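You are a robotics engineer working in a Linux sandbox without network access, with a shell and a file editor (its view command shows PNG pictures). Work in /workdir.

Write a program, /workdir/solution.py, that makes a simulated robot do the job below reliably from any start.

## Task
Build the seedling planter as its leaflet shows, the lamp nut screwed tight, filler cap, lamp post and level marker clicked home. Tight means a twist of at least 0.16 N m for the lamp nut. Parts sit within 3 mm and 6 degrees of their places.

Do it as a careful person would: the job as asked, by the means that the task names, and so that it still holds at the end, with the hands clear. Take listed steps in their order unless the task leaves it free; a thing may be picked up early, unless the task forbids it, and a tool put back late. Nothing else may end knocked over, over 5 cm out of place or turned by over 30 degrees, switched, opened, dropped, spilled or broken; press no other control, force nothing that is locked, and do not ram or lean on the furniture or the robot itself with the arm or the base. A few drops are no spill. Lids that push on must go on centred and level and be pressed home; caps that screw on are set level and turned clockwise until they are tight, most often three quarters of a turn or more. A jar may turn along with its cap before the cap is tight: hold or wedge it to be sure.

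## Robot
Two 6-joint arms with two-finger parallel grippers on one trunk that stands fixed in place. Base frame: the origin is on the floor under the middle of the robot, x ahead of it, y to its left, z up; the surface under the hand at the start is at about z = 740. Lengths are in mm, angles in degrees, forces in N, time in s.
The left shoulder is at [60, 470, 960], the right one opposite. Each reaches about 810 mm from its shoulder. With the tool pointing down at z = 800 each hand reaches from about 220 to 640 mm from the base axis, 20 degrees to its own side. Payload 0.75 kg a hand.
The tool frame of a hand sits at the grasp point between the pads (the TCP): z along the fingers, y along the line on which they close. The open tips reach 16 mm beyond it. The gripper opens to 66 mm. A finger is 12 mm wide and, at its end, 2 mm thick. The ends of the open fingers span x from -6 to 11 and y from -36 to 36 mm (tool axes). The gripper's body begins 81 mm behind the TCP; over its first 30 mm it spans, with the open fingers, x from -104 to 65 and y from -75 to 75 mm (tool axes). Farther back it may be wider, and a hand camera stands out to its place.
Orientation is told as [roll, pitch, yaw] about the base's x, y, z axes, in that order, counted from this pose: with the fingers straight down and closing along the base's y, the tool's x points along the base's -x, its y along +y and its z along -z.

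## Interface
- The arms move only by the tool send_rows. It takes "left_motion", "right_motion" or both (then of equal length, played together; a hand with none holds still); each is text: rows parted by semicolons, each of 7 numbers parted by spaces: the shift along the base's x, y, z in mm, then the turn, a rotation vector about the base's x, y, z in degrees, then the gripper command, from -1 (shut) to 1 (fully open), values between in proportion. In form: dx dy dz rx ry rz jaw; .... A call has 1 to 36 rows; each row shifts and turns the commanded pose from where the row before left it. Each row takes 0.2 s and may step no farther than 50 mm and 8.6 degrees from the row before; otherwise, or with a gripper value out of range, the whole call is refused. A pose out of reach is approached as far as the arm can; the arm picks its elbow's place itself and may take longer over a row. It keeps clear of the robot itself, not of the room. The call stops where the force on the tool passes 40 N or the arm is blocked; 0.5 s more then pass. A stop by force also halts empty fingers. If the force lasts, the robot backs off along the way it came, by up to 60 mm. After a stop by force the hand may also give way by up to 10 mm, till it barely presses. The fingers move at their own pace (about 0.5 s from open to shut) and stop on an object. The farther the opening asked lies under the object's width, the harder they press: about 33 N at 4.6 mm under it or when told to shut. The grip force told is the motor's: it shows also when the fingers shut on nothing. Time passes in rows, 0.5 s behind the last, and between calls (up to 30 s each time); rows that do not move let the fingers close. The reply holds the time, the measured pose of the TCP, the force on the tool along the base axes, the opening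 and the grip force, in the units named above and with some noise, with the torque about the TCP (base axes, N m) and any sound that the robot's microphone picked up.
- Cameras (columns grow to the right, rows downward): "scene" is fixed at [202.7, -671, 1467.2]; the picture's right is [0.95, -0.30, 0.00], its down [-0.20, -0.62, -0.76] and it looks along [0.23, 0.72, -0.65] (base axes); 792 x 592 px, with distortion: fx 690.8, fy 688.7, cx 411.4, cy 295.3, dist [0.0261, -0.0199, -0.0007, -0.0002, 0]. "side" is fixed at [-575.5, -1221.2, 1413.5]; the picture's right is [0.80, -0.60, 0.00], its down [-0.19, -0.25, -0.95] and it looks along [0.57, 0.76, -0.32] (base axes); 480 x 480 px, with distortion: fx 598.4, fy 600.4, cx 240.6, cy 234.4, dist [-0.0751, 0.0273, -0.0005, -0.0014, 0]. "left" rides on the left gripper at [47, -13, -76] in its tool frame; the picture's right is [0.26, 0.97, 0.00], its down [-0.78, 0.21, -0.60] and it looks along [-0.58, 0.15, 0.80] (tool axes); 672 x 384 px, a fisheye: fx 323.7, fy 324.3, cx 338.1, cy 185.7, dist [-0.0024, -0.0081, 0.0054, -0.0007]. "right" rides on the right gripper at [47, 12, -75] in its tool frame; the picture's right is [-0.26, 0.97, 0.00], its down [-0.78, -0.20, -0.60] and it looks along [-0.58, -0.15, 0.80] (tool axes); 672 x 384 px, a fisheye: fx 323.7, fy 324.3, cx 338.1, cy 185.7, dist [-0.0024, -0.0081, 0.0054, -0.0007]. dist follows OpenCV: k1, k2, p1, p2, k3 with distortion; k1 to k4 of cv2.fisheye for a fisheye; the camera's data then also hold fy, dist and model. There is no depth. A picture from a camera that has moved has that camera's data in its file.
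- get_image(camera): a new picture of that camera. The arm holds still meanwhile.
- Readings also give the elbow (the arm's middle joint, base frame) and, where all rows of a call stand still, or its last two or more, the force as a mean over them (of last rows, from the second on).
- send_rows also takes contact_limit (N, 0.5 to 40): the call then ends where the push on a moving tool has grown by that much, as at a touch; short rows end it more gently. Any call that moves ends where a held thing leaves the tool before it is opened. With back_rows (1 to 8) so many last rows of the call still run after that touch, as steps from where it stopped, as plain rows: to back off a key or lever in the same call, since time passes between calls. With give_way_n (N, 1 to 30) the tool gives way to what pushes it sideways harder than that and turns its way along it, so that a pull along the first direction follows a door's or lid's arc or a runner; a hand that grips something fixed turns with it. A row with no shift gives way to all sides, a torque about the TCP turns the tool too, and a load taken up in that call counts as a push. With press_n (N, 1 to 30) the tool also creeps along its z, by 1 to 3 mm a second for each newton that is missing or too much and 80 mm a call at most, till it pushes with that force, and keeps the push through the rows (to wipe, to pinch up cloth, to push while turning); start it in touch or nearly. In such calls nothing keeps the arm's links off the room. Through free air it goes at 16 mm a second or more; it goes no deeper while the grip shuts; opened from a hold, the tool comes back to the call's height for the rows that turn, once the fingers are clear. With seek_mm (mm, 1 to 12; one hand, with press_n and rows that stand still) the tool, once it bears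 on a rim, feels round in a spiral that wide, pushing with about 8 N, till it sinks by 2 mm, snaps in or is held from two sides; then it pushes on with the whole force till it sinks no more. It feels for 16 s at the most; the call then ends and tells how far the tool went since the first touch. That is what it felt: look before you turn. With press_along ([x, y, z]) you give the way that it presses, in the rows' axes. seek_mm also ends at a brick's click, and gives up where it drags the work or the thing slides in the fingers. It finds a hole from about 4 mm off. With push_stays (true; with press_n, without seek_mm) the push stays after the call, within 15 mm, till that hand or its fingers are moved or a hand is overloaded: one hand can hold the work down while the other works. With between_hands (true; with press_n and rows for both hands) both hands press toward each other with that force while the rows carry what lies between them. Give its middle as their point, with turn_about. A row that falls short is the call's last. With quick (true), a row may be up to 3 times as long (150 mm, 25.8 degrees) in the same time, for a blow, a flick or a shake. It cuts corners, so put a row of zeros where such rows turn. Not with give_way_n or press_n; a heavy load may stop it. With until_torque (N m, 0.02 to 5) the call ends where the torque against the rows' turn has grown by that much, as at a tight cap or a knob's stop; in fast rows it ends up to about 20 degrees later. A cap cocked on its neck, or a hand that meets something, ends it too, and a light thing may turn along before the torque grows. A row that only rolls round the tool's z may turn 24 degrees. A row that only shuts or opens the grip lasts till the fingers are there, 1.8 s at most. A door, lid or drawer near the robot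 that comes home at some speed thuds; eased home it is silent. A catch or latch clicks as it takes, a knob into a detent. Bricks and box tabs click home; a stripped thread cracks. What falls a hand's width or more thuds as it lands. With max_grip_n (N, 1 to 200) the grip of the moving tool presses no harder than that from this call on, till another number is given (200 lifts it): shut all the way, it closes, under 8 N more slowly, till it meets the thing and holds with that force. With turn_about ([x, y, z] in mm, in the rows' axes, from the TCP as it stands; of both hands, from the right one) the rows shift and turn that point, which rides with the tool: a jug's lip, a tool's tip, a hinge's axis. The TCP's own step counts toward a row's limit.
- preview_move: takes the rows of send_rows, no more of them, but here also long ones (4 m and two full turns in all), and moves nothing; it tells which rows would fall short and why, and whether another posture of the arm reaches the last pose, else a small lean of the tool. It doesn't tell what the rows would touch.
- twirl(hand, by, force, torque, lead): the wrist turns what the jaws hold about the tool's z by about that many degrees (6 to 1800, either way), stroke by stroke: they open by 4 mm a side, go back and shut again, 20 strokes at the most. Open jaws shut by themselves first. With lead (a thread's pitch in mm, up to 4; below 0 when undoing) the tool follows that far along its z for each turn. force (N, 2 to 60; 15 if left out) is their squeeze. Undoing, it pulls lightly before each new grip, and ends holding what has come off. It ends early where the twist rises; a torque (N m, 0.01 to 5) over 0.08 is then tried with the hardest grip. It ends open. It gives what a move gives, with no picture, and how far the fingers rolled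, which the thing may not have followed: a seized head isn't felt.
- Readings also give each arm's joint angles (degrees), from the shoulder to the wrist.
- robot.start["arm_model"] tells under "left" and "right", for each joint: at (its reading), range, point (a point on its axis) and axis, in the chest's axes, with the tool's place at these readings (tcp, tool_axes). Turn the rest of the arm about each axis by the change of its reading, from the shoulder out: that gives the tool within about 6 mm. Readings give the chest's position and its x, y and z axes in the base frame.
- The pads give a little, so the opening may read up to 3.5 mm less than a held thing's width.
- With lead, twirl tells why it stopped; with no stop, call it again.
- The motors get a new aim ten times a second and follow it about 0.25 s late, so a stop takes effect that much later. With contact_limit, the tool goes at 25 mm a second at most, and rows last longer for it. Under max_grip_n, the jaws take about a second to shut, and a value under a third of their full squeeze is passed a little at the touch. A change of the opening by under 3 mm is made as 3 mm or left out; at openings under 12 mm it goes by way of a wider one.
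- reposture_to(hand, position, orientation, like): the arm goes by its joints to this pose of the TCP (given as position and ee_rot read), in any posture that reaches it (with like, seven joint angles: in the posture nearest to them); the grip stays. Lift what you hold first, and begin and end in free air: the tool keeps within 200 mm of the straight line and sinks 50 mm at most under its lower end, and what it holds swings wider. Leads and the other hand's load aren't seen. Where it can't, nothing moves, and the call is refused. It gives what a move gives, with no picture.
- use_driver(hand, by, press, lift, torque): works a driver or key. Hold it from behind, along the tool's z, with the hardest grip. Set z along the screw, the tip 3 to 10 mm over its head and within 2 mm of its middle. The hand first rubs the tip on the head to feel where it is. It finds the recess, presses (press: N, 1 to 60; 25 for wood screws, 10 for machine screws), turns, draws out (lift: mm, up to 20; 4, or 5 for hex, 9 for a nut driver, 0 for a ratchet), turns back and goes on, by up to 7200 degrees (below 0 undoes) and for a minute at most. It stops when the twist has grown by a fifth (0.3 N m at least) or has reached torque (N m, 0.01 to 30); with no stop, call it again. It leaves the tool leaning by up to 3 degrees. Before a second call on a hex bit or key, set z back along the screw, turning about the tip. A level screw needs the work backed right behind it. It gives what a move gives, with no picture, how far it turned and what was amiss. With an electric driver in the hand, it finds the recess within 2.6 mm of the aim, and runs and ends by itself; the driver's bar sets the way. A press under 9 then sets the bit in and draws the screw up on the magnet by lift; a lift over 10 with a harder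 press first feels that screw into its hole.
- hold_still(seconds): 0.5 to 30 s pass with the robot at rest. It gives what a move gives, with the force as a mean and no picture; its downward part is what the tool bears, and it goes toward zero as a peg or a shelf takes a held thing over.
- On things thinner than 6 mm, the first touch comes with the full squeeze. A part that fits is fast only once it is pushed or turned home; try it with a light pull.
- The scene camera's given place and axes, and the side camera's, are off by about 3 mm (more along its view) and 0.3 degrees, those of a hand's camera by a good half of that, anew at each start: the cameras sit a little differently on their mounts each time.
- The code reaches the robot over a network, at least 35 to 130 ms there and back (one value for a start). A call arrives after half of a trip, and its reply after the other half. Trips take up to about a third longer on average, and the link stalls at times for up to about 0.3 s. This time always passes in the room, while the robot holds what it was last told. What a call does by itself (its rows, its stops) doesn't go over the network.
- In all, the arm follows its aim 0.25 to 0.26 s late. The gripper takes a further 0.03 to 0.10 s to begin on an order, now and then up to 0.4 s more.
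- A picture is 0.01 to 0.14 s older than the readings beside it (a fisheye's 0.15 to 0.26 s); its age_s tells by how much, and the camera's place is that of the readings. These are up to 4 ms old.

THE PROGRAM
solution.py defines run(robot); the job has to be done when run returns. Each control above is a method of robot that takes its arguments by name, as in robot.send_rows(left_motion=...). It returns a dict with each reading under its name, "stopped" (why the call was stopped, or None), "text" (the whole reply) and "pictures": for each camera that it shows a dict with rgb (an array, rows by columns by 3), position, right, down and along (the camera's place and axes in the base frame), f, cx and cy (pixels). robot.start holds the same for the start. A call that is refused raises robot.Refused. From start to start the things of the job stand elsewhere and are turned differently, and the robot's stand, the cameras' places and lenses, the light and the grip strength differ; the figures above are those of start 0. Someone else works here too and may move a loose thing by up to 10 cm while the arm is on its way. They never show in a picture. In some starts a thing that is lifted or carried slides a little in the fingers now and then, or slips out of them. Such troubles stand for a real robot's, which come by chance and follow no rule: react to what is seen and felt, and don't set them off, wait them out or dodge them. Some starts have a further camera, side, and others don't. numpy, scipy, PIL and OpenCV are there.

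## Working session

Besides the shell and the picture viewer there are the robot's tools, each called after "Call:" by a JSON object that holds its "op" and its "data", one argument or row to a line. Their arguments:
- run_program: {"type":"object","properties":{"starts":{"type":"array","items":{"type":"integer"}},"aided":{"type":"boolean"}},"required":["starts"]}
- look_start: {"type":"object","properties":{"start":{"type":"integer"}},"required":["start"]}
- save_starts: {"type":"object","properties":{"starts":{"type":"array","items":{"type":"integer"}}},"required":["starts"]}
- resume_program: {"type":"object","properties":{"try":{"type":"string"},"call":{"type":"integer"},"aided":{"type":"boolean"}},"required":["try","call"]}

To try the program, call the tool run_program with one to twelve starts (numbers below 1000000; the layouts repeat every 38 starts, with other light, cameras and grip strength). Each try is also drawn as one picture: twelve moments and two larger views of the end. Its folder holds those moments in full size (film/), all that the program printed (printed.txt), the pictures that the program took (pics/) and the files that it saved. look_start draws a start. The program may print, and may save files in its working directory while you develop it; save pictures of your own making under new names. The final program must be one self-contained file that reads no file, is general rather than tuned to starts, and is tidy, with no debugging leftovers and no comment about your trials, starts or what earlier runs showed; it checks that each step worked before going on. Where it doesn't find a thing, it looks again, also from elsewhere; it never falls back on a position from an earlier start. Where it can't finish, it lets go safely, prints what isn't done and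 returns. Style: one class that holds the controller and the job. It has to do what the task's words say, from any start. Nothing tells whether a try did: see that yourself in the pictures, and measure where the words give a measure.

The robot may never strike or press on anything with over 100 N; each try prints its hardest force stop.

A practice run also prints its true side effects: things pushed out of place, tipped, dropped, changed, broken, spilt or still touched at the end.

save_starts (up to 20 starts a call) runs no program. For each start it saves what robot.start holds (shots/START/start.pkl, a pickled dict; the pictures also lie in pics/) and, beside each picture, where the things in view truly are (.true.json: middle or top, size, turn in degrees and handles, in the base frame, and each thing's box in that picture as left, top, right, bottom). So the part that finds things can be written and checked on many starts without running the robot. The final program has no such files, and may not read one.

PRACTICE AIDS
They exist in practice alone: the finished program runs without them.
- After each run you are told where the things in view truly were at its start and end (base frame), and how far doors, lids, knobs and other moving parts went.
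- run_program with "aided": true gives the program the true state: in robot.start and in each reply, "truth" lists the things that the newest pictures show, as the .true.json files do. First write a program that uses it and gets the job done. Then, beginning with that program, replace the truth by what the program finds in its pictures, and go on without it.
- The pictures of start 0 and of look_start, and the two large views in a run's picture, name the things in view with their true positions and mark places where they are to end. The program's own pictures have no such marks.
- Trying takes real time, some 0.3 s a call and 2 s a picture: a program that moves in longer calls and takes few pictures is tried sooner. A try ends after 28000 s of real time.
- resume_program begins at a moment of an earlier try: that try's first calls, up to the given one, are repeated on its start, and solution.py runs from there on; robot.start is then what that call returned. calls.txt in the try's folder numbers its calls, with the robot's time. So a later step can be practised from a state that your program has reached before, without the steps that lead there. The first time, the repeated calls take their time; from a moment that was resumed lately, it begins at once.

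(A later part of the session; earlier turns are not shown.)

```bash
cd /workdir && cat src/6_job.py
```

```text
    # ------------------------------------------------------------ handling

    def find(self, thing, first=None):
        """Looks for a thing where it last was, and then all over the table."""
        sights = []
        last = [] if thing.base is None else [(self.pose(thing)[:2, 3], far) for far in (250, 300, 330)]
        kin = [self.pose(t)[:2, 3] for t in self.all(thing.name) if t.base is not None] or [WORKPLACES[0][:2, 3]]
        for spot, far in last + [(spot, 280) for spot in SEARCH_SPOTS[norm(SEARCH_SPOTS - np.mean(kin, 0)).argsort()]]:
            hand = min(self.hands, key=lambda h: norm(h.shoulder[:2] - spot) - 80 * h.out)
            hand, first = first or hand, None
            hand.opening = 66
            sights.append(self.view(hand, np.r_[spot, TABLE + 20], far, [s for s in sights[-2:] if s is not None]))
            if sights[-1] is not None and self.look(hand, thing):
                return
        raise Trouble('the %s is not to be found' % thing.name)

    def pick(self, thing, way):
        """Grips a thing by a planned way, aiming anew from just above it."""
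        hand, planned, rest = way.hand, self.pose(thing), thing.rest
        hand.opening = 66
        self.travel(hand, backed(planned @ way.grasp, HOVER))
        for _ in range(3):
            if not self.look(hand, thing):
                self.lose(thing)
                raise Trouble('the %s is not where it was' % thing.name)
            shift = difference(planned, self.pose(thing))
            if norm(shift[:3]) > 20 or norm(shift[3:]) > 15 * DEGREE or thing.rest is not rest:
                raise Trouble('the %s has been moved' % thing.name)
            above = backed(self.pose(thing) @ way.grasp, HOVER)
            if norm(difference(self.pose(hand), above)[:2]) < 6:
                break
            self.glide(hand, above)
        tool = self.pose(thing) @ way.grasp
        hand.opening = min(way.width + PICK_SPARE, 66)
        self.glide(hand, backed(tool, 22))
        self.glide(hand, backed(tool, 3), 8)
        self.settle(hand, tool, PINCH, 0.9)
        base = inverse(self.pose(hand)) @ self.pose(thing)
        self.grip(hand, 0, thing.kind.squeeze)
        if abs(hand.gap - way.width + 1.5) > 4:
            self.let_go(hand, way.width + PICK_SPARE)
            self.loosen(thing, [5, 5, 0, 0, 0, 0])
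            raise Trouble('the %s was missed' % thing.name)
        base[1, 3] -= apply(base @ way.grasp, PINCH)[1]
        self.put(thing, hand, base, [1, 0.5, 1, 0.8, 1, 1.2])
        hand.held, hand.holds = thing, []

    def take(self, thing, way):
        """Grips a thing, lifts it clear, and sees how it sits in the fingers."""
        hand = way.hand
        self.pick(thing, way)
        self.note_load(hand, thing.model.size / 200)
        for tool in [pose @ inverse(thing.base) for pose in lifting(thing, self.pose(thing))]:
            self.glide(hand, tool, free=False)
        self.look(hand, thing)

    def let_go(self, hand, opening):
        """Opens the fingers and draws them back."""
        hand.held = None
        self.note_load(hand, 0)
        self.grip(hand, min(opening, 66))
        self.glide(hand, backed(self.pose(hand), 45), 14, free=False)

    def tool_for(self, hand, parent, seat, rise):
        """The tool's pose that holds its thing at a seat in the parent's frame, but higher by rise."""
        held = hand.held
        return self.pose(parent) @ lifted(seat, rise) @ inverse(held.base @ nudge(self.x[held.slot]))

    def miss(self, thing, parent, seat):
        """Where a thing is from its seat."""
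        return difference(self.pose(parent) @ seat, self.pose(thing))

    def set_down(self, hand, seat):
        """Sets the held thing down at a free seat on the table."""
        thing = hand.held
        self.travel(hand, self.tool_for(hand, None, seat, 20))
        self.look(hand, thing)
        self.glide(hand, self.tool_for(hand, None, seat, -1.5), 7, free=False)
        self.put_on_table(thing, self.pose(thing), thing.kind.parked, 2, 3)
        self.let_go(hand, hand.gap + PICK_SPARE)

    def park(self, thing, kept_clear, onward=None):
        """Moves a thing to a free seat, if need be one from which it is easily taken to its onward fitting."""
        start = self.pose(thing)
        least, how = self.easiest_shift(thing)
        yaws = yaw_of(start) + np.arange(0, 360 // thing.kind.fold, 45 if thing.model.size > 60 else 360)
        for seat in itertools.islice(self.free_seats(thing, thing.kind.parked, yaws, kept_clear), 60 * (least < np.inf)):
            if onward is None or self.plan(thing, seat, self.goal(onward), onward).cost < EASY:
                way = self.plan(thing, start, seat, how)
                if way.cost < least + 3:
                    self.take(thing, way)
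                    self.set_down(way.hand, seat @ way.spin)
                    return True
        return False

    def free_hand(self, hand):
        """Sets down what a hand holds."""
        thing = hand.held
        if thing.name == 'trough':
            self.put_on_table(thing, self.pose(thing), STANDING, 8, 5)
            return self.let_go(hand, 30)
        obstacles, as_held = self.obstacles(thing), frame(R=self.pose(thing)[:3, :3])
        for rest in (thing.kind.parked, lifted(as_held, -apply(as_held, thing.model.P)[:, 2].min())):
            options = []
            for seat in itertools.islice(self.free_seats(thing, rest, range(0, 360, 30)), 300):
                tool = self.tool_for(hand, None, seat, 0)
                options.append((self.strain(hand, tool, lifted(tool, 40)) + awkwardness(tool) + len(options) / 200, tool, seat))
            for cost, tool, seat in sorted(options, key=lambda option: option[0]):
                if cost < np.inf and self.grip_room(hand, tool, hand.gap, True, obstacles) > 2:
                    return self.set_down(hand, seat)
        raise Trouble('no place to set the %s down' % thing.name)

    # ------------------------------------------------------------ the trough

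    def survey(self):
        """Finds the cameras' mounts and the parts."""
        for hand in self.hands:
            hand.mount = fit_mount(self.photograph(hand), hand.mount, hand.gap)
            self.look(hand)
        for hand, spots in zip(self.hands[::-1], SURVEY[::-1]):
            for spot in spots:
                if self.view(hand, np.r_[spot, TABLE + 20]) is not None:
                    self.look(hand)

    def find_all(self):
        """Seeks the parts not yet seen, and the leaflet, which stands behind the trough and is to be kept clear of."""
        for thing in self.things:
            if not thing.known:
                self.find(thing)
        leaflet, behind = self.new_thing('leaflet', LEAFLET), self.pose(self.the('trough'))[:3, 3] + [160, 0, 0]
        hand, sights = self.hands[0], []
        while len(sights) < 3 and not leaflet.known:
            sights.append(self.view(hand, behind - [130, 0, 0], 300, [s for s in sights if s is not None]))
            self.try_places(self.photograph(hand), hand, leaflet,
                            [(frame(behind + [x, y, 0]) @ LEAFLET_SLOPE, LEAFLET_SLOPE)
                             for x in (-15, 15) for y in range(-90, 91, 30)], 0.4)
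        self.fixtures.append(obstacle(leaflet.model, self.pose(leaflet) if leaflet.known else frame(behind) @ LEAFLET_SLOPE))
        self.fixtures.append(obstacle(shape(HOLDER), self.pose(self.the('post'))))
        self.floor, self.workplace = 0, max(WORKPLACES, key=lambda pose: min(self.trough_room(pose), 20))

    def trough_room(self, pose):
        """How clear of the large parts the trough would be at a pose."""
        P = self.the('trough').model.P
        P = apply(pose, P[P[:, 2] > 55][::3] * [1, 1, 0.2])
        return self.clearance(np.c_[P, 0 * P[:, 0]], self.obstacles(*[t for t in self.things if t.name not in ('deck', 'head')]))

    def trough_route(self, start, point, target):
        """The roomiest way to tow a point of the trough to a target."""
        first, last = apply(start, point)[:2], target[:2]
        share, routes = np.linspace(0, 1, int(norm(last - first) / 12) + 3)[1:, None], []
        for bow in (0, -0.06, 0.06, -0.12, 0.12, -0.18, 0.18):
            aside = 4 * bow * share * (1 - share) * (last - first)[::-1] * [-1, 1]
            route = towed(start, point, first + share * (last - first) + aside)
            routes.append((sum(min(self.trough_room(T) - 14, 0) for T in route) - abs(bow), route))
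        return max(routes, key=lambda entry: entry[0])[1]

    def clear_way(self, route):
        """Sets aside the small parts that the trough would meet on a route, and the nut if the post would stand by it."""
        for thing in self.things:
            corridor = [obstacle(self.the('trough').model, T) for T in route]
            if thing.name == 'nut':
                corridor.append(obstacle(ELBOW_ROOM, route[-1] @ upright(*SOCKET, 0)))
            foot = np.r_[self.pose(thing)[:2, 3], TABLE + 3, thing.model.hi[0]]
            if thing.model.size < 60 and self.clearance(foot[None], corridor) < 18:
                if not thing.known:
                    self.find(thing)
                    raise Trouble('the %s has been moved' % thing.name)
                self.park(thing, corridor)

    def tow(self, grip, route):
        """Pinches the trough's wall and draws it along a route; the wrist follows its swing. Returns whether a hand could."""
        trough, best, (point, yaws, width) = self.the('trough'), Bag(cost=np.inf), grip
        obstacles = self.obstacles(trough)
        for hand, yaw, tilt in itertools.product(self.hands, yaws, TILTS[:7]):
            held = grasp(point, yaw, tilt)
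            tools = [backed(route[0] @ held, HOVER)] + [T @ held for T in route[::4] + route[-1:]]
            cost = self.strain(hand, *tools) + (tilt / 25) ** 2
            if cost < best.cost and min(self.room(hand, tool, hand_balls(25), obstacles) for tool in tools) > 8:
                best = Bag(cost=cost, hand=hand, grasp=held, width=width)
        if best.cost == np.inf:
            return False
        hand = best.hand
        self.pick(trough, best)
        tools = [self.tool_for(hand, None, T, 0) for T in route]
        self.drive(hand, paced(hand.shoulder, np.array([self.joints(hand, tool) for tool in tools]), 25), free=False)
        self.drive(hand, [2 * self.joints(hand, tools[-1]) - hand.q], free=False)
        self.put_on_table(trough, self.pose(trough), STANDING, 8, 5)
        self.let_go(hand, 30)
        self.find(trough, hand)
        return True

    def fetch_trough(self, tolerance=12):
        """Tows the trough, end by end, to where both arms reach all of it; from too far off, by its side at first."""
        trough = self.the('trough')
        *ends, side = trough.kind.grips
        for _ in range(7):
            if not trough.known:
                self.find(trough)
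            start = self.pose(trough)
            tows = []
            for grip in ends:
                here, target = tows[-1][1][-1] if tows else start, apply(self.workplace, grip[0])
                if norm(apply(here, grip[0]) - target) > tolerance:
                    tows.append((grip, self.trough_route(here, grip[0], target)))
            if not tows:
                return
            self.clear_way([start] + [T for _, route in tows for T in route])
            if not self.tow(*tows[0]):
                nearer = apply(start, side[0]) + 80 * unit(self.workplace[:3, 3] - start[:3, 3])
                route = self.trough_route(start, side[0], nearer)
                self.clear_way(route)
                if not self.tow(side, route):
                    raise Trouble('no way to tow the trough')

    # ------------------------------------------------------------ fitting parts

    def goal(self, how):
        return self.pose(self.the(how.parent)) @ how.seat

    def guides(self, parent):
        """A parent, and the large parts that are fitted to it and so show where it is."""
        return [parent] + [t for t in self.things if t.parent is parent and t.done and t.model.size > 100]

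    def aim_held(self, hand, parent):
        """Looks at the held thing, which may have slid in the fingers, and at what it is to go into."""
        self.look(hand, hand.held, *self.guides(parent))
        if not any(guide.seen for guide in self.guides(parent)):
            raise Trouble('the %s is not seen' % parent.name)

    def bear(self, hand, stages):
        """Moves the held thing through stages of (true pose, force at its foot, rows); the joints' give makes the force."""
        held, path, q = hand.held, [], hand.q
        in_tool = held.base @ nudge(self.x[held.slot])
        for pose, force, rows in stages:
            goal = self.joints(hand, pose @ inverse(in_tool))
            tool, points, axes = forward(hand.shoulder, goal)
            goal = goal + COMPLIANCE * torques(points, axes, (tool @ in_tool)[:3, 3], force)
            path += list(np.linspace(q, goal, rows + 1)[1:])
            q = goal
        return self.drive(hand, path, free=False)

    def lead_in(self, hand, parent, seat, how, attempt):
        """Starts the held thing in its seat. If it is to lean, one side dips in first and feels its way to the wall.

        Each attempt takes another side; a thing that goes in level is then aimed a little toward that side.
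        """
        thing, foot = hand.held, hand.held.model.lo[2] * UP
        balls, obstacles = hand_balls(hand.gap), self.obstacles(thing)
        slack = -np.sign(how.reach) * how.slack if how.lean else 1.3 * (attempt > 0)

        def leaning(side, shift, rise, share=1.0):
            tipped = frame(shift * side + rise * UP + foot, turn(share * how.lean * np.cross(UP, side))) @ frame(-foot)
            return seat @ frame(how.entry * UP) @ tipped

        def cost(side):
            tool = self.tool_for(hand, parent, leaning(side, slack, 0), 0)
            return self.strain(hand, tool) + max(6 - self.room(hand, tool, balls, obstacles), 0)

        sides = sorted(((cost(side), side) for side in np.c_[unit(QUADRANTS), np.zeros(4)]), key=lambda entry: entry[0])
        if sides[0][0] > 14:
            raise Trouble('the %s sits badly in the fingers' % thing.name)
        sides = [side for rating, side in sides if rating < sides[0][0] + 4]
        side = sides[attempt % len(sides)]
        above = self.tool_for(hand, parent, leaning(side, slack, abs(how.reach) * how.lean + 4), 0)
        self.glide(hand, above, 8)
        self.settle(hand, above, apply(inverse(self.pose(hand)) @ self.pose(thing), foot), 0.9)
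        place = self.pose(parent)
        toward = np.sign(how.reach) * (place @ seat)[:3, :3] @ side
        stages = [(leaning(side, slack, 0), -2 * UP, 3), (leaning(side, 0, 0), 3 * toward - 2 * UP, 4),
                  (leaning(side, 0, -2, 0.6), 2 * toward - 2 * UP, 2), (leaning(side, 0, -4, 0), -2 * UP, 3)]
        if not how.lean:
            stages = [(leaning(side, slack, -5), -1.5 * UP, 4)]
        self.bear(hand, [(place @ pose, force, rows) for pose, force, rows in stages])

    def push(self, hand, force):
        """Presses the held thing straight down, harder and harder up to about that force, until it snaps in."""
        pose = self.pose(hand.held)
        for share in np.linspace(0.2, 1, 6):
            if self.snaps or not self.bear(hand, [(pose, -share * force * UP, 1)]):
                break
        self.bear(hand, [(self.pose(hand.held), 0 * UP, 1)])

    def insert(self, hand, parent, seat, how):
        """Lowers the held thing into its seat and clicks it home; where it lands on the rim, it is lifted and aimed anew."""
        thing = hand.held
        self.snaps = 0
        for attempt in range(5):
            self.travel(hand, self.tool_for(hand, parent, seat, how.entry + STAGE))
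            self.aim_held(hand, parent)
            self.lead_in(hand, parent, seat, how, attempt)
            self.look(hand, thing, *self.guides(parent))
            miss = self.miss(thing, parent, seat)
            if not self.snaps and (miss[2] > how.entry - 2 or norm(miss[3:5]) > 6 * DEGREE):
                continue
            if not self.snaps:
                goal, down = self.pose(parent) @ lifted(seat, thing.kind.drop), -1.5 * UP * (not thing.kind.drop)
                shakes = [*np.c_[QUADRANTS[[0, 1, 3, 2]], -np.ones(4)] * how.shake, 0] if how.shake else []
                self.bear(hand, [(goal, down, 4)] + [(goal, down + shake, 2) for shake in shakes])
            if how.force:
                self.push(hand, how.force)
            if self.snaps if how.force else self.miss(thing, parent, seat)[2] < thing.kind.drop + max(how.entry / 2.5, 7):
                return
        raise Trouble('the %s does not go in' % thing.name)

    def check_seat(self, hand, thing, how):
        """Sees that a thing sits in its seat; if in doubt, from another side too."""
        parent, sights = thing.parent, [self.pose(hand)[:3, 2]]
        for again in (True, False):
            self.look(hand, thing, *self.guides(parent))
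            miss = self.miss(thing, parent, how.seat)
            if self.snaps if how.force else thing.seen and norm(miss[:3]) < 3 and norm(miss[3:5]) < how.play:
                return
            if again:
                hand.opening = 66
                self.view(hand, apply(self.pose(thing), thing.model.middle), 170, sights)
        if not thing.seen:
            self.lose(thing)
        raise Trouble('the %s does not sit in its place' % thing.name)

    def make_handy(self, thing, how):
        """Brings a thing nearer, or else sets aside the neighbour that keeps the hand from it. Returns whether either went."""
        if self.park(thing, [], how):
            return True
        start = self.pose(thing)
        around = [obstacle(ELBOW_ROOM, upright(*start[:2, 3]))]
        loose = [t for t in self.things if t is not thing and not t.parent and t.name != 'trough']
        for other in sorted(loose, key=lambda t: norm(self.pose(t)[:3, 3] - start[:3, 3]))[:3]:
            if self.easiest_shift(thing, other)[0] < np.inf:
                if not other.known:
                    self.find(other)
                    return True
                if self.park(other, around, FITTINGS['post'][0] if other.name == 'post' else None):
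                    return True
        return False

    def choose(self, name, how):
        """The loose part of that name that is best taken to its seat next, and the way to do it."""
        for moves in range(4):
            loose, options = [t for t in self.all(name) if not t.done], []
            for thing in [self.the('trough')] + loose:
                if not thing.known:
                    self.find(thing)
            loose.sort(key=lambda t: min(norm(h.shoulder - self.pose(t)[:3, 3]) for h in self.hands))
            for thing in [t for t in loose if t.parent] or loose:
                options.append((thing, self.plan(thing, self.pose(thing), self.goal(how), how)))
                if options[-1][1].cost < EASY:
                    return options[-1]
            thing, way = min(options, key=lambda option: option[1].cost)
            if moves == 3 or way.cost < EASY + 3 * moves or not self.make_handy(thing, how):
                break
        if way.cost == np.inf:
            raise Trouble('no way to carry the %s' % name)
        return thing, way

    def confirm(self, name, number):
        """Sees that a part which may have been jostled is still in its seat; an empty seat is filled anew."""
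        thing = next((t for t in self.all(name) if t.done and t.number == number), None)
        if thing is None:
            self.fit_in(name, number)
        elif self.jostled:
            hand, thing.done = max(self.hands, key=lambda hand: hand.out), False
            hand.opening = 66
            self.view(hand, apply(self.pose(thing), thing.model.middle), 190)
            self.check_seat(hand, thing, FITTINGS[name][number])
            thing.done, self.jostled = True, False

    def fit_in(self, name, number):
        """Takes a part from where it is to the seat of that number."""
        how = FITTINGS[name][number]
        if name in BENEATH:
            self.confirm(BENEATH[name], number)
        if not self.the('deck').parent:
            self.fetch_trough(35)
        thing, way = self.choose(name, how)
        hand, parent = way.hand, self.the(how.parent)
        self.take(thing, way)
        self.jostled = True
        try:
            self.insert(hand, parent, how.seat @ way.spin, how)
        except Trouble:
            # A part that slips out right above its seat may well have dropped into it.
            if hand.held or norm(self.miss(thing, parent, how.seat)[:2]) > 12:
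                raise
        self.put(thing, parent, how.seat, [0.8, 0.8, 0.8, 1.2, 1.2, 1.2 * (thing.kind.fold < 24)])
        self.let_go(hand, way.width + PLACE_SPARE)
        self.check_seat(hand, thing, how)
        thing.done, thing.number, self.jostled = True, number, False

    def wind(self, hand):
        """Turns the gripped nut clockwise through one stroke, and in small steps once it resists. Returns whether it is tight."""
        twists = [0, 0]
        while hand.q[5] < STROKE - 12 * DEGREE and len(twists) < 40:
            if max(twists[-2:]) < 0.12:
                self.roll(hand, STROKE - 8 * DEGREE, until_torque=0.08)
            self.roll(hand, hand.q[5] + 8 * DEGREE)
            twists.append(hand.twist)
            if np.mean(twists[-2:]) > TIGHT:
                return True
        return False

    def tighten(self):
        """Screws the lamp nut down, stroke by stroke, until it is tight on the lamp head."""
        nut, head = self.the('nut'), self.the('head')

        def centred(hand):
            tool = frame(apply(self.pose(nut), 20.5 * UP), self.pose(nut.parent)[:3, :3]) @ pointing(0, 0)
            return tool @ frame(R=turn((0, 0, hand.q[5] - self.joints(hand, tool)[5])))

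        hand = min(self.hands, key=lambda hand: self.strain(hand, centred(hand)))
        hand.opening = 46
        self.travel(hand, backed(centred(hand), 25))
        for _ in range(14):
            self.roll(hand, -STROKE)
            self.put(nut, nut.parent, frame(self.miss(nut, nut.parent, STANDING)[2] * UP), [0.4, 0.4, 1.5, 0.5, 0.5, 0])
            if not self.look(hand, nut, head) and not nut.seen:
                raise Trouble('the nut is not seen on the post')
            self.settle(hand, centred(hand), PINCH, 0.8)
            self.grip(hand, 0)
            tight = hand.gap > 24 and self.wind(hand) and hand.gap > 24
            self.grip(hand, 46)
            if tight:
                self.let_go(hand, 46)
                self.loosen(head, [0.3, 0.3, 0.3, 2, 2, 2])
                self.loosen(nut, [0, 0, 1.5, 0, 0, 0])
                self.look(hand, nut, head)
                if self.miss(nut, head, frame(head.model.hi[2] * UP))[2] > 3:
                    raise Trouble('the nut binds above the lamp head')
                return
        raise Trouble('the nut does not get tight')

    # ------------------------------------------------------------ the job

    def insist(self, step, *arguments):
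        """Does a step; after a trouble the hands are freed, and it is tried again."""
        for tries_left in range(5, -1, -1):
            try:
                for hand in self.hands:
                    if hand.held:
                        self.free_hand(hand)
                return step(*arguments)
            except Trouble as trouble:
                print('Trouble: %s.' % trouble)
                if not tries_left:
                    raise

    def withdraw(self):
        """Lets go of all, and takes the hands clear."""
        for hand in sorted(self.hands, key=lambda hand: not hand.out):
            try:
                self.insist(self.rest, hand)
            except Trouble:
                print('The %s hand could not be taken clear.' % hand.name)

    def build(self):
        steps = [('look over the table', self.survey), ('find the parts', self.find_all), ('fetch the trough', self.fetch_trough),
                 *[('fit the ' + name, self.fit_in, name, number) for name in FITTINGS for number in range(KINDS[name].count)],
                 ('tighten the nut', self.tighten)]
        try:
            while steps:
                self.insist(*steps[0][1:])
                del steps[0]
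            print('The planter is built.')
        except Trouble:
            print('Not done: %s.' % ', '.join(step[0] for step in steps))
        self.withdraw()


def run(robot):
    Builder(robot).build()
```

```bash
cd /workdir && cat src/3_models.py; sed -n 82,120p src/4_class.py
```

```text
# ---------------------------------------------------------------- the kit

WORK_AREA = np.array([(235, -490), (860, 650)])
HOLES = [(x, -22) for x in (-105, -35, 35, 105)]
STEM, NECK, FENCE, SOCKET = (105, 30), (-105, 30), (-45, 28.2), (0, 78.2)


def on_side(foot, top):
    """The pose of a thing that lies on two points (radius, height) of its profile."""
    slope = math.atan2(top[0] - foot[0], top[1] - foot[1])
    return frame((-top[1] / 2, 0, foot[0] * math.cos(slope) - foot[1] * math.sin(slope)), turn((0, math.pi / 2 - slope, 0)))


def kind(parts, grips, fold=24, count=1, drop=0, sure=1.0, fallen=(), squeeze=200, holder=(), bulk=()):
    """A kind of part: it looks the same fold times in a turn, and a fit that scores sure is taken to be it.

    Its grips, the best first, are (pinch point, the tool's possible yaws, width); they press with no more than squeeze.
    It is let go drop above its seat. At first it stands in its holder, if it has one; later it may rest in other ways.
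    """
    parked = frame(-parts[0].lo[2] * UP) if holder else STANDING
    return Bag(model=shape(*parts, bulk=bulk), standing=shape(*holder, *parts, bulk=bulk), grips=grips, fold=fold, count=count,
               drop=drop, sure=sure, squeeze=squeeze, parked=parked, rests=[*fallen, *[parked] * len(holder)])


ANY, ALONG, ACROSS = range(0, 360, 15), (0, 180), (90, 270)
STANDING = np.eye(4)
HOLDER = block('wood', (21.7, 21.7), (0, 30))
KINDS = {
    'trough': kind([lathe('green', [(10.1, 0, 4.5), (10.7, 62, 2.4)], core=(134.1, 49.1)),
                    block('green', (17.7, 19.5), (0, 62), (0, 76.5)),
                    lathe(None, [(5.7, 6), (5.7, 62, 2.4)], core=(134.1, 49.1)), block(None, (8.3, 8.3), (20, 62), SOCKET),
                    block('black', (19.15, 15.1), (6, 12.5), FENCE), block(None, (17.95, 13.9), (6, 12.5), FENCE),
                    rod('black', 17.6, (6, 16), STEM), rod(None, 16.5, (6, 16), STEM)],
                   [((142.3, -10, 48), ACROSS, 6), ((-112, -57.3, 48), ALONG, 6), ((0, -57.3, 48), ALONG, 6)], fold=1, sure=1.1),
    'deck': kind([block('white', (145, 59.2), (7, 10.5)), block('white', (26, 6), (8, 33.5), (0, 19.8), 1.5),
                  rod('white', 13.3, (9, 22.7), NECK), rod(None, 10.2, (7, 22.7), NECK), rod(None, 5.2, (7, 10.5), STEM),
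                  *[rod(None, 17.4, (7, 10.5), at) for at in HOLES]], [((0, 19.8, 20), ALONG, 12)], fold=1, sure=1.1),
    'head': kind([block('white', (11, 40), (0, 18.3), (0, -50)), block('white', (13.9, 13.9), (0, 22.3)),
                  block(None, (8.3, 8.3), (0, 22.3)), block('white', (124.8, 23), (0, 18.3), (0, -100), 3.8)],
                 [((0, 0, 11), [270], 28), ((0, 0, 11), [90], 28)], fold=1, sure=1.1),
    'post': kind([block('steel', (7.95, 7.95), (5, 175)), block('black', (11.6, 11.6), (149.7, 155)),
                  rod('steel', 2.9, (174, 190), bevel=0.5)], [((0, 0, 166), ALONG + ACROSS, 16)], fold=4, sure=0.85,
                 fallen=[on_side((7.95, 5), (11.6, 149.7))], holder=[HOLDER]),
    'pump': kind([block('black', (17, 13), (0, 24.6), bevel=1.5), rod('blue', 6.9, (24.6, 50), bevel=1)],
                 [((0, 0, 18), ACROSS, 34), ((0, 0, 18), ALONG, 26), ((0, 0, 37), ANY, 14)], fold=2,
                 fallen=[on_side((17, 0), (17, 25)), on_side((13, 0), (13, 25)) @ upright(0, 0, 0, 90)]),
    'pot': kind([lathe('black', [(14, 0), (17.2, 32)]), rod('black', 20.1, (32, 41), bevel=0.3),
                 lathe(None, [(12, 3), (14.7, 41)])], [((0, 0, 37), ANY, 40)], count=4, drop=4,
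                fallen=[on_side((14, 0), (20.1, 32))]),
    'plug': kind([lathe('brown', [(11.5, 0), (14.6, 50)])], [((0, 0, 43), ANY, 29)], count=4, drop=5,
                 fallen=[on_side((11.5, 0), (14.6, 50))], bulk=[rod('green', 9, (50, 61))]),
    'dome': kind([lathe('clear', [(23, 0), (21.6, 41, 8.5)])], [((0, 0, z), ANY, 45) for z in (24, 29, 33)], count=4,
                 sure=0.6, squeeze=10, fallen=[on_side((23, 0), (21.9, 33))]),
    'float': kind([rod('white', 15, (0, 18.5), bevel=1), lathe('white', [(4.05, 18.5), (4.05, 83), (2.7, 85)])],
                  [((0, 0, 34), ANY, 8), ((0, 0, 60), ANY, 8)],
                  fallen=[on_side((15, 0), (15, 18)), on_side((15, 18), (4, 83))]),
    'cap': kind([rod('blue', 16.4, (0, 15.7), bevel=1)], [((0, 0, 9.5), ANY, 33)]),
    'nut': kind([lathe('black', [(14.7, 0, 2), (14.7, 16.5, 0.5)])], [((0, 0, 9.5), ANY, 29)], sure=0.85),
    'marker': kind([lathe('red', [(8, 0), (8, 11), (5, 15)])], [((0, 0, 8), ANY, 16)], fallen=[on_side((8, 0), (8, 11))]),
}
ELBOW_ROOM = shape(rod('black', 90, (0, 50)))
LEAFLET = kind([block('white', (150, 212), (-4, 1), (150, 0))], [], fold=1, sure=0.8)
LEAFLET_SLOPE = frame(R=turn((0, -60 * DEGREE, 0)))
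# Kept clear of: the robot's stand, the wall, and the part of the table to the right of the kit.
SURROUNDINGS = [obstacle(shape(block('black', half, (0, height))), upright(*at)) for at, half, height in (
    ((23, 0), (160, 700), 95), ((550, 760), (500, 100), 600), ((600, -680), (400, 200), 45))]
WORKPLACES = [upright(x, y, yaw=180) for x, y in ((392, 20), (392, 8), (384, 32), (376, 44), (370, 56))]
PINCH = np.array([4, 0, 11.0])
TILTS = (0, 10, -10, 20, -20, 30, -30, 38, -38, 45, -45, 52, -52)


def fitting(parent, seat, entry, reach=0, lean=0, slack=2, force=0, shake=0, play=5, tilts=TILTS, pinch=PINCH):
    """How a part goes in: its seat on its parent, how high above it they first meet, and the push that clicks it home.

    It enters leaning by so many degrees, with slack between its leading side and the wall there. That side is reach
    from its axis, below 0 where it goes over a peg. It is shaken down with that force, and may then still lean by play.
    The tool holds it at its point pinch, by one of the tilts.
    """
    return Bag(parent=parent, seat=frame(seat), entry=entry, reach=reach, lean=lean * DEGREE, slack=slack * bool(lean),
               force=force, shake=shake, play=play * DEGREE, tilts=tilts, pinch=pinch)


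# The leaflet's steps, in its order.
FITTINGS = {
    'pump': [fitting('trough', (*FENCE, 6), 6.5, 21, 7)],
    'float': [fitting('trough', (*STEM, 6), 10, 15, 7)],
    'deck': [fitting('trough', (0, 0, 56), 28, shake=2, play=1.4)],
    'marker': [fitting('deck', (*STEM, 26.5), 8.5, force=22)],
    'cap': [fitting('deck', (*NECK, 11), 11.7, -16, 7, force=22)],
    'pot': [fitting('deck', (*at, -21.5), 32) for at in HOLES[::-1]],
    'plug': [fitting('deck', (*at, -19.5), 39) for at in HOLES[::-1]],
    'dome': [fitting('deck', (*at, 10.5), 9, -23, 6) for at in HOLES[::-1]],
    'post': [fitting('trough', (*SOCKET, 26.5), 30.5, 11, 8, 4, force=22, tilts=(0, -38, -45, -52))],
    'head': [fitting('post', (0, 0, 155), 20, -11, 8, 3)],
    'nut': [fitting('post', (0, 0, 182.6), 7.4, tilts=(0,), pinch=np.array([1, 0, 11.0]))],
}
BENEATH = {'plug': 'pot', 'dome': 'plug'}
# Ways to move a thing on the table; the second, by the very fingertips, is for one at the end of the arm's reach.
SHIFTS = [fitting(None, (0, 0, 0), 24, tilts=TILTS + (48, -48, 55, -55)),
          fitting(None, (0, 0, 0), 24, tilts=(48, -48, 52, -52, 55, -55, 58), pinch=PINCH + 7 * UP)]
STROKE, TIGHT = 148 * DEGREE, 0.3
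EASY = 6


def towed(start, point, marks):
    """The poses that the trough slides through as a point of it is drawn from mark to mark."""
    route = [start]
    for mark in marks:
        at = apply(route[-1], point)[:2]
        arm, step = at - route[-1][:2, 3], mark - at
        T = upright(0, 0, yaw=yaw_of(route[-1]) + (arm[0] * step[1] - arm[1] * step[0]) / (125 ** 2 + arm @ arm) / DEGREE)
        route.append(frame(np.r_[mark - apply(T, point)[:2], 0]) @ T)
    return route


# ---------------------------------------------------------------- an arm

UPPER_ARM, FOREARM, WRIST = np.array([59.6, 0, 300]), 300.0, 199.8
FLANGE = np.array([[0, 0, 1], [0, 1, 0], [-1, 0, 0.0]])
LIMITS = np.array([(-160, -98, -64, -168, 8, -170), (160, 69.2, 82, 168, 120, 170)]) * DEGREE
COMPLIANCE = np.array([0.27, 0.43, 0.3, 2.0, 0.9, 1.0]) * DEGREE / 1000
FRICTION = np.array([0.13, 1.1, 0.5, 0.2, 0.22, 0.18]) * DEGREE
LOCAL_LAG = np.array([0.04, 0.12, 0.12, 0.08, 0.1, 0.06]) * DEGREE


def forward(shoulder, q):
    """The tool's pose at the joint angles q, and a point on each joint's axis with its direction."""
    upper = turn((0, 0, q[0])) @ turn((0, q[1], 0))
    fore = upper @ turn((0, q[2], 0)) @ turn((q[3], 0, 0))
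    hand = fore @ turn((0, q[4], 0)) @ turn((q[5], 0, 0))
    elbow = shoulder + upper @ UPPER_ARM
    wrist = elbow + FOREARM * fore[:, 0]
    return (frame(wrist + WRIST * hand[:, 0], hand @ FLANGE), np.array([shoulder, shoulder, elbow, wrist, wrist, wrist]),
            np.array([UP, upper[:, 1], upper[:, 1], fore[:, 0], fore[:, 1], hand[:, 0]]))


def backward(shoulder, tool):
    """The joint angles of a tool's pose, elbow up; a stretched arm if it is out of reach."""
    x, y, z = tool[:3, 3] - WRIST * tool[:3, 2] - shoulder
    span, upper = math.hypot(x, y, z), math.hypot(*UPPER_ARM)
    bend = math.acos(max(-1, min(1, (span ** 2 - upper ** 2 - FOREARM ** 2) / (2 * upper * FOREARM))))
    rise = math.atan2(z, math.hypot(x, y)) + math.atan2(FOREARM * math.sin(bend), upper + FOREARM * math.cos(bend))
    crank, swing = math.atan2(UPPER_ARM[2], UPPER_ARM[0]), math.atan2(y, x)
    M = turn((0, rise - bend, 0)) @ turn((0, 0, -swing)) @ tool[:3, :3] @ FLANGE.T
    return np.array([swing, crank - rise, bend - crank, math.atan2(M[1, 0], -M[2, 0]),
                     math.acos(max(-1, min(1, M[0, 0]))), math.atan2(M[0, 1], M[0, 2])])


def torques(points, axes, at, force):
    """The joints' torques (N mm) from a force at a point of the tool."""
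    return (axes * np.cross(at - points, force)).sum(1)


def weight_on_joints(shoulder, q):
    """About what the arm's own weight puts on each joint, in N m."""
    tool, points, axes = forward(shoulder, q)
    masses = [(tool[:3, 3] - 110 * tool[:3, 2], 6), (points[3], 3), (points[2], 2)]
    return sum(torques(points, axes, at, -0.008 * UP) * (np.arange(6) < joints) for at, joints in masses)


def lattice(x, y, z, radius):
    """Balls of a radius at all combinations of these coordinates."""
    return np.array([(*p, radius) for p in itertools.product(x, y, z)], float)


def hand_balls(opening):
    """Balls (x, y, z, radius) in the tool's frame that stand for the hand with its cameras."""
    finger = [lattice(np.linspace(*x, 3), y, [z], radius) for x, y, z, radius in (
        ((-1, 9), (0, 2.4), 16, 0), ((-4, 10.5), (0.8, 5.7), 8, 0.5), ((-7, 12), (1.6, 9), 0, 1),
        ((-11, 15), (2.6, 13), -10, 1), ((-15, 18), (3.5, 17), -20, 1.5), ((-21, 22), (6, 15, 23.5), -35, 2),
        ((-26, 30), (8, 17, 25), -50, 3), ((-20, 20), (30, 40), -59, 4))]
    finger = np.vstack(finger) + [0, opening / 2, 0, 0]
    return np.vstack([finger, finger * [1, -1, 1, 1], lattice((-18, 0, 18), np.linspace(-71, 71, 11), [-89], 8),
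                      lattice((28, 45, 62), (-18, 0, 18), (-75, -90), 10),
                      lattice((-35, -55, -75, -96), (-15, 15), (-108, -134), 12),
                      lattice([0], [0], (-125, -150, -175, -200), 42)])


def grasp(point, yaw, tilt, pinch=PINCH):
    """The tool's pose in a thing's frame when it pinches that point."""
    return frame(point) @ pointing(yaw, tilt) @ frame(-pinch)


def points_of(model, pose, radius=0):
    """Some points of a model's edges and flanks at a pose, as balls."""
    P = np.vstack([model.P, model.flanks[:, [0, 1, 3]]])
    P = apply(pose, P[::len(P) // 200 + 1])
    return np.c_[P, np.full(len(P), radius)]


def lifted(T, rise):
    return frame((0, 0, rise)) @ T


def backed(tool, way):
    """A tool's pose drawn back; a tilted one turns a little steeper, so that the wrist stays bent at full reach."""
    return frame(apply(tool, -way * UP), turn(np.cross(UP, tool[:3, 2]) * way / 500) @ tool[:3, :3])


def lifting(thing, start):
    """The poses that a thing is lifted through. A lying post would swing in the fingers, so it is first raised on its foot."""
    poses = [start]
    if thing.name == 'post' and lean_of(start) > 45:
        foot, axis = np.r_[start[:2, 3] + 5 * start[:2, 2], TABLE], unit(np.cross(start[:3, 2], UP))
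        poses = [frame(foot, turn(axis * angle * DEGREE)) @ frame(-foot) @ start for angle in range(0, 73, 18)]
    return poses[1:] + [lifted(poses[-1], 45 if start[2, 3] > TABLE + 3 else 38 if thing.name == 'post' else 22)]


def awkwardness(tool):
    """A cost for a tilted tool, and for a camera that looks at the fingertips from low down."""
    sight = tool[:3, :3] @ unit(PINCH - MOUNT[:3, 3] * [1, 0, 1])
    return ((180 - lean_of(tool)) / 35) ** 2 + (max(math.acos(-sight[2]) / DEGREE - 42, 0) / 20) ** 2


def straight(start, goal):
    way = difference(start, goal)
    return [start @ nudge(way * share) for share in np.linspace(0, 1, int(norm(way[:3]) / 12) + 2)]


def paced(shoulder, path, fastest=42):
    """The rows along a path of joint angles: slow at both ends, and within a row's limits between."""
    tools = [forward(shoulder, q)[0] for q in path]
    steps = np.array([difference(a, b) for a, b in zip(tools, tools[1:])])
    way = np.r_[0, np.cumsum(np.maximum(norm(steps[:, :3]), 310 * norm(steps[:, 3:])) + 1e-6)]
    marks = [0]
    while marks[-1] < way[-1]:
        marks.append(marks[-1] + min(fastest, 10 + 0.8 * marks[-1], 2.5 + 0.5 * (way[-1] - marks[-1])))
    return np.array([np.interp(marks[1:], way, joint) for joint in path.T]).T


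HOVER, STAGE, PICK_SPARE, PLACE_SPARE = 50, 17, 18, 9
# What the arm's error model leaves over, and the least error of a fit.
LOCAL_ERROR = np.array([0.6, 0.6, 0.6, 0.12 * DEGREE, 0.12 * DEGREE, 0.12 * DEGREE])
FIT_ERROR = np.array([0.15, 0.15, 0.2, 0.15 * DEGREE, 0.15 * DEGREE, 0.1 * DEGREE])
SURVEY = [[(450, 90), (570, 70), (540, 280), (690, 430), (430, 450)], [(450, -40), (570, -30), (540, -210), (690, -320), (420, -330)]]
SEARCH_SPOTS = np.array([(x, y) for y in (60, 260, 480, -140, -340) for x in (340, 520, 700)])
PARKING_SPOTS = np.array([(x, y) for x in range(262, 600, 20) for y in range(-420, 560, 20)])


        noise = by_pose @ np.diag(np.repeat([0.2, 0.15 * DEGREE], 3) ** 2) @ by_pose.T + np.eye(len(H)) * (0.02 * DEGREE) ** 2
        surprise = (backward(hand.shoulder, hand.aim) - self.aim_for(hand, hand.q, hand.side))[moved]
        spread = H @ hand.lag_doubt @ H.T + noise
        # A joint that rests far from where it should has stuck or met something, and counts for little.
        spread += np.diag(np.maximum(surprise ** 2 - 6 * spread.diagonal(), 0))
        gain = hand.lag_doubt @ H.T @ np.linalg.inv(spread)
        hand.lag += gain @ surprise
        hand.lag_doubt -= gain @ H @ hand.lag_doubt
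        hand.aim = frame(hand.lag[19:22]) @ hand.aim @ frame(R=turn(hand.lag[22:]))
        hand.lag[19:] = 0

    def send(self, hand, aims, row_turn=8.5, **options):
        """Sends the commanded pose through these joint angles. Returns whether all rows ran."""
        rows = []
        for aim in aims:
            goal = forward(hand.shoulder, aim)[0]
            step = np.r_[goal[:3, 3] - hand.aim[:3, 3], hand.aim[:3, :3] @ difference(hand.aim, goal)[3:] / DEGREE]
            n = int(max(norm(step[:3]) / 49, norm(step[3:]) / row_turn)) + 1
            rows += [' '.join('%.4f' % v for v in (*step / n, hand.opening / 33 - 1))] * n
            hand.aim = goal
        for i in range(0, len(rows), 36):
            reply = self.robot.send_rows(**{hand.name + '_motion': ';'.join(rows[i:i + 36])}, **options)
            self.read(reply)
            hand.stopped = reply['stopped']
            whole = not reply['stopped'] and 'out of reach' not in reply['text']
            if not whole:
                self.reckon_aim(hand)
            if hand.held:
                self.check_hold(hand)
            if not whole:
                return False
        return True

    def check_hold(self, hand):
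        """Notes by the fingers' gap that the held thing has slipped out, or has slid down and hangs by its thinner top."""
        thing, top = hand.held, hand.held.model.parts[-1]
        pinched = apply(inverse(thing.base @ nudge(self.x[thing.slot])), PINCH)[2]
        if hand.gap < 2:
            hand.held = None
```

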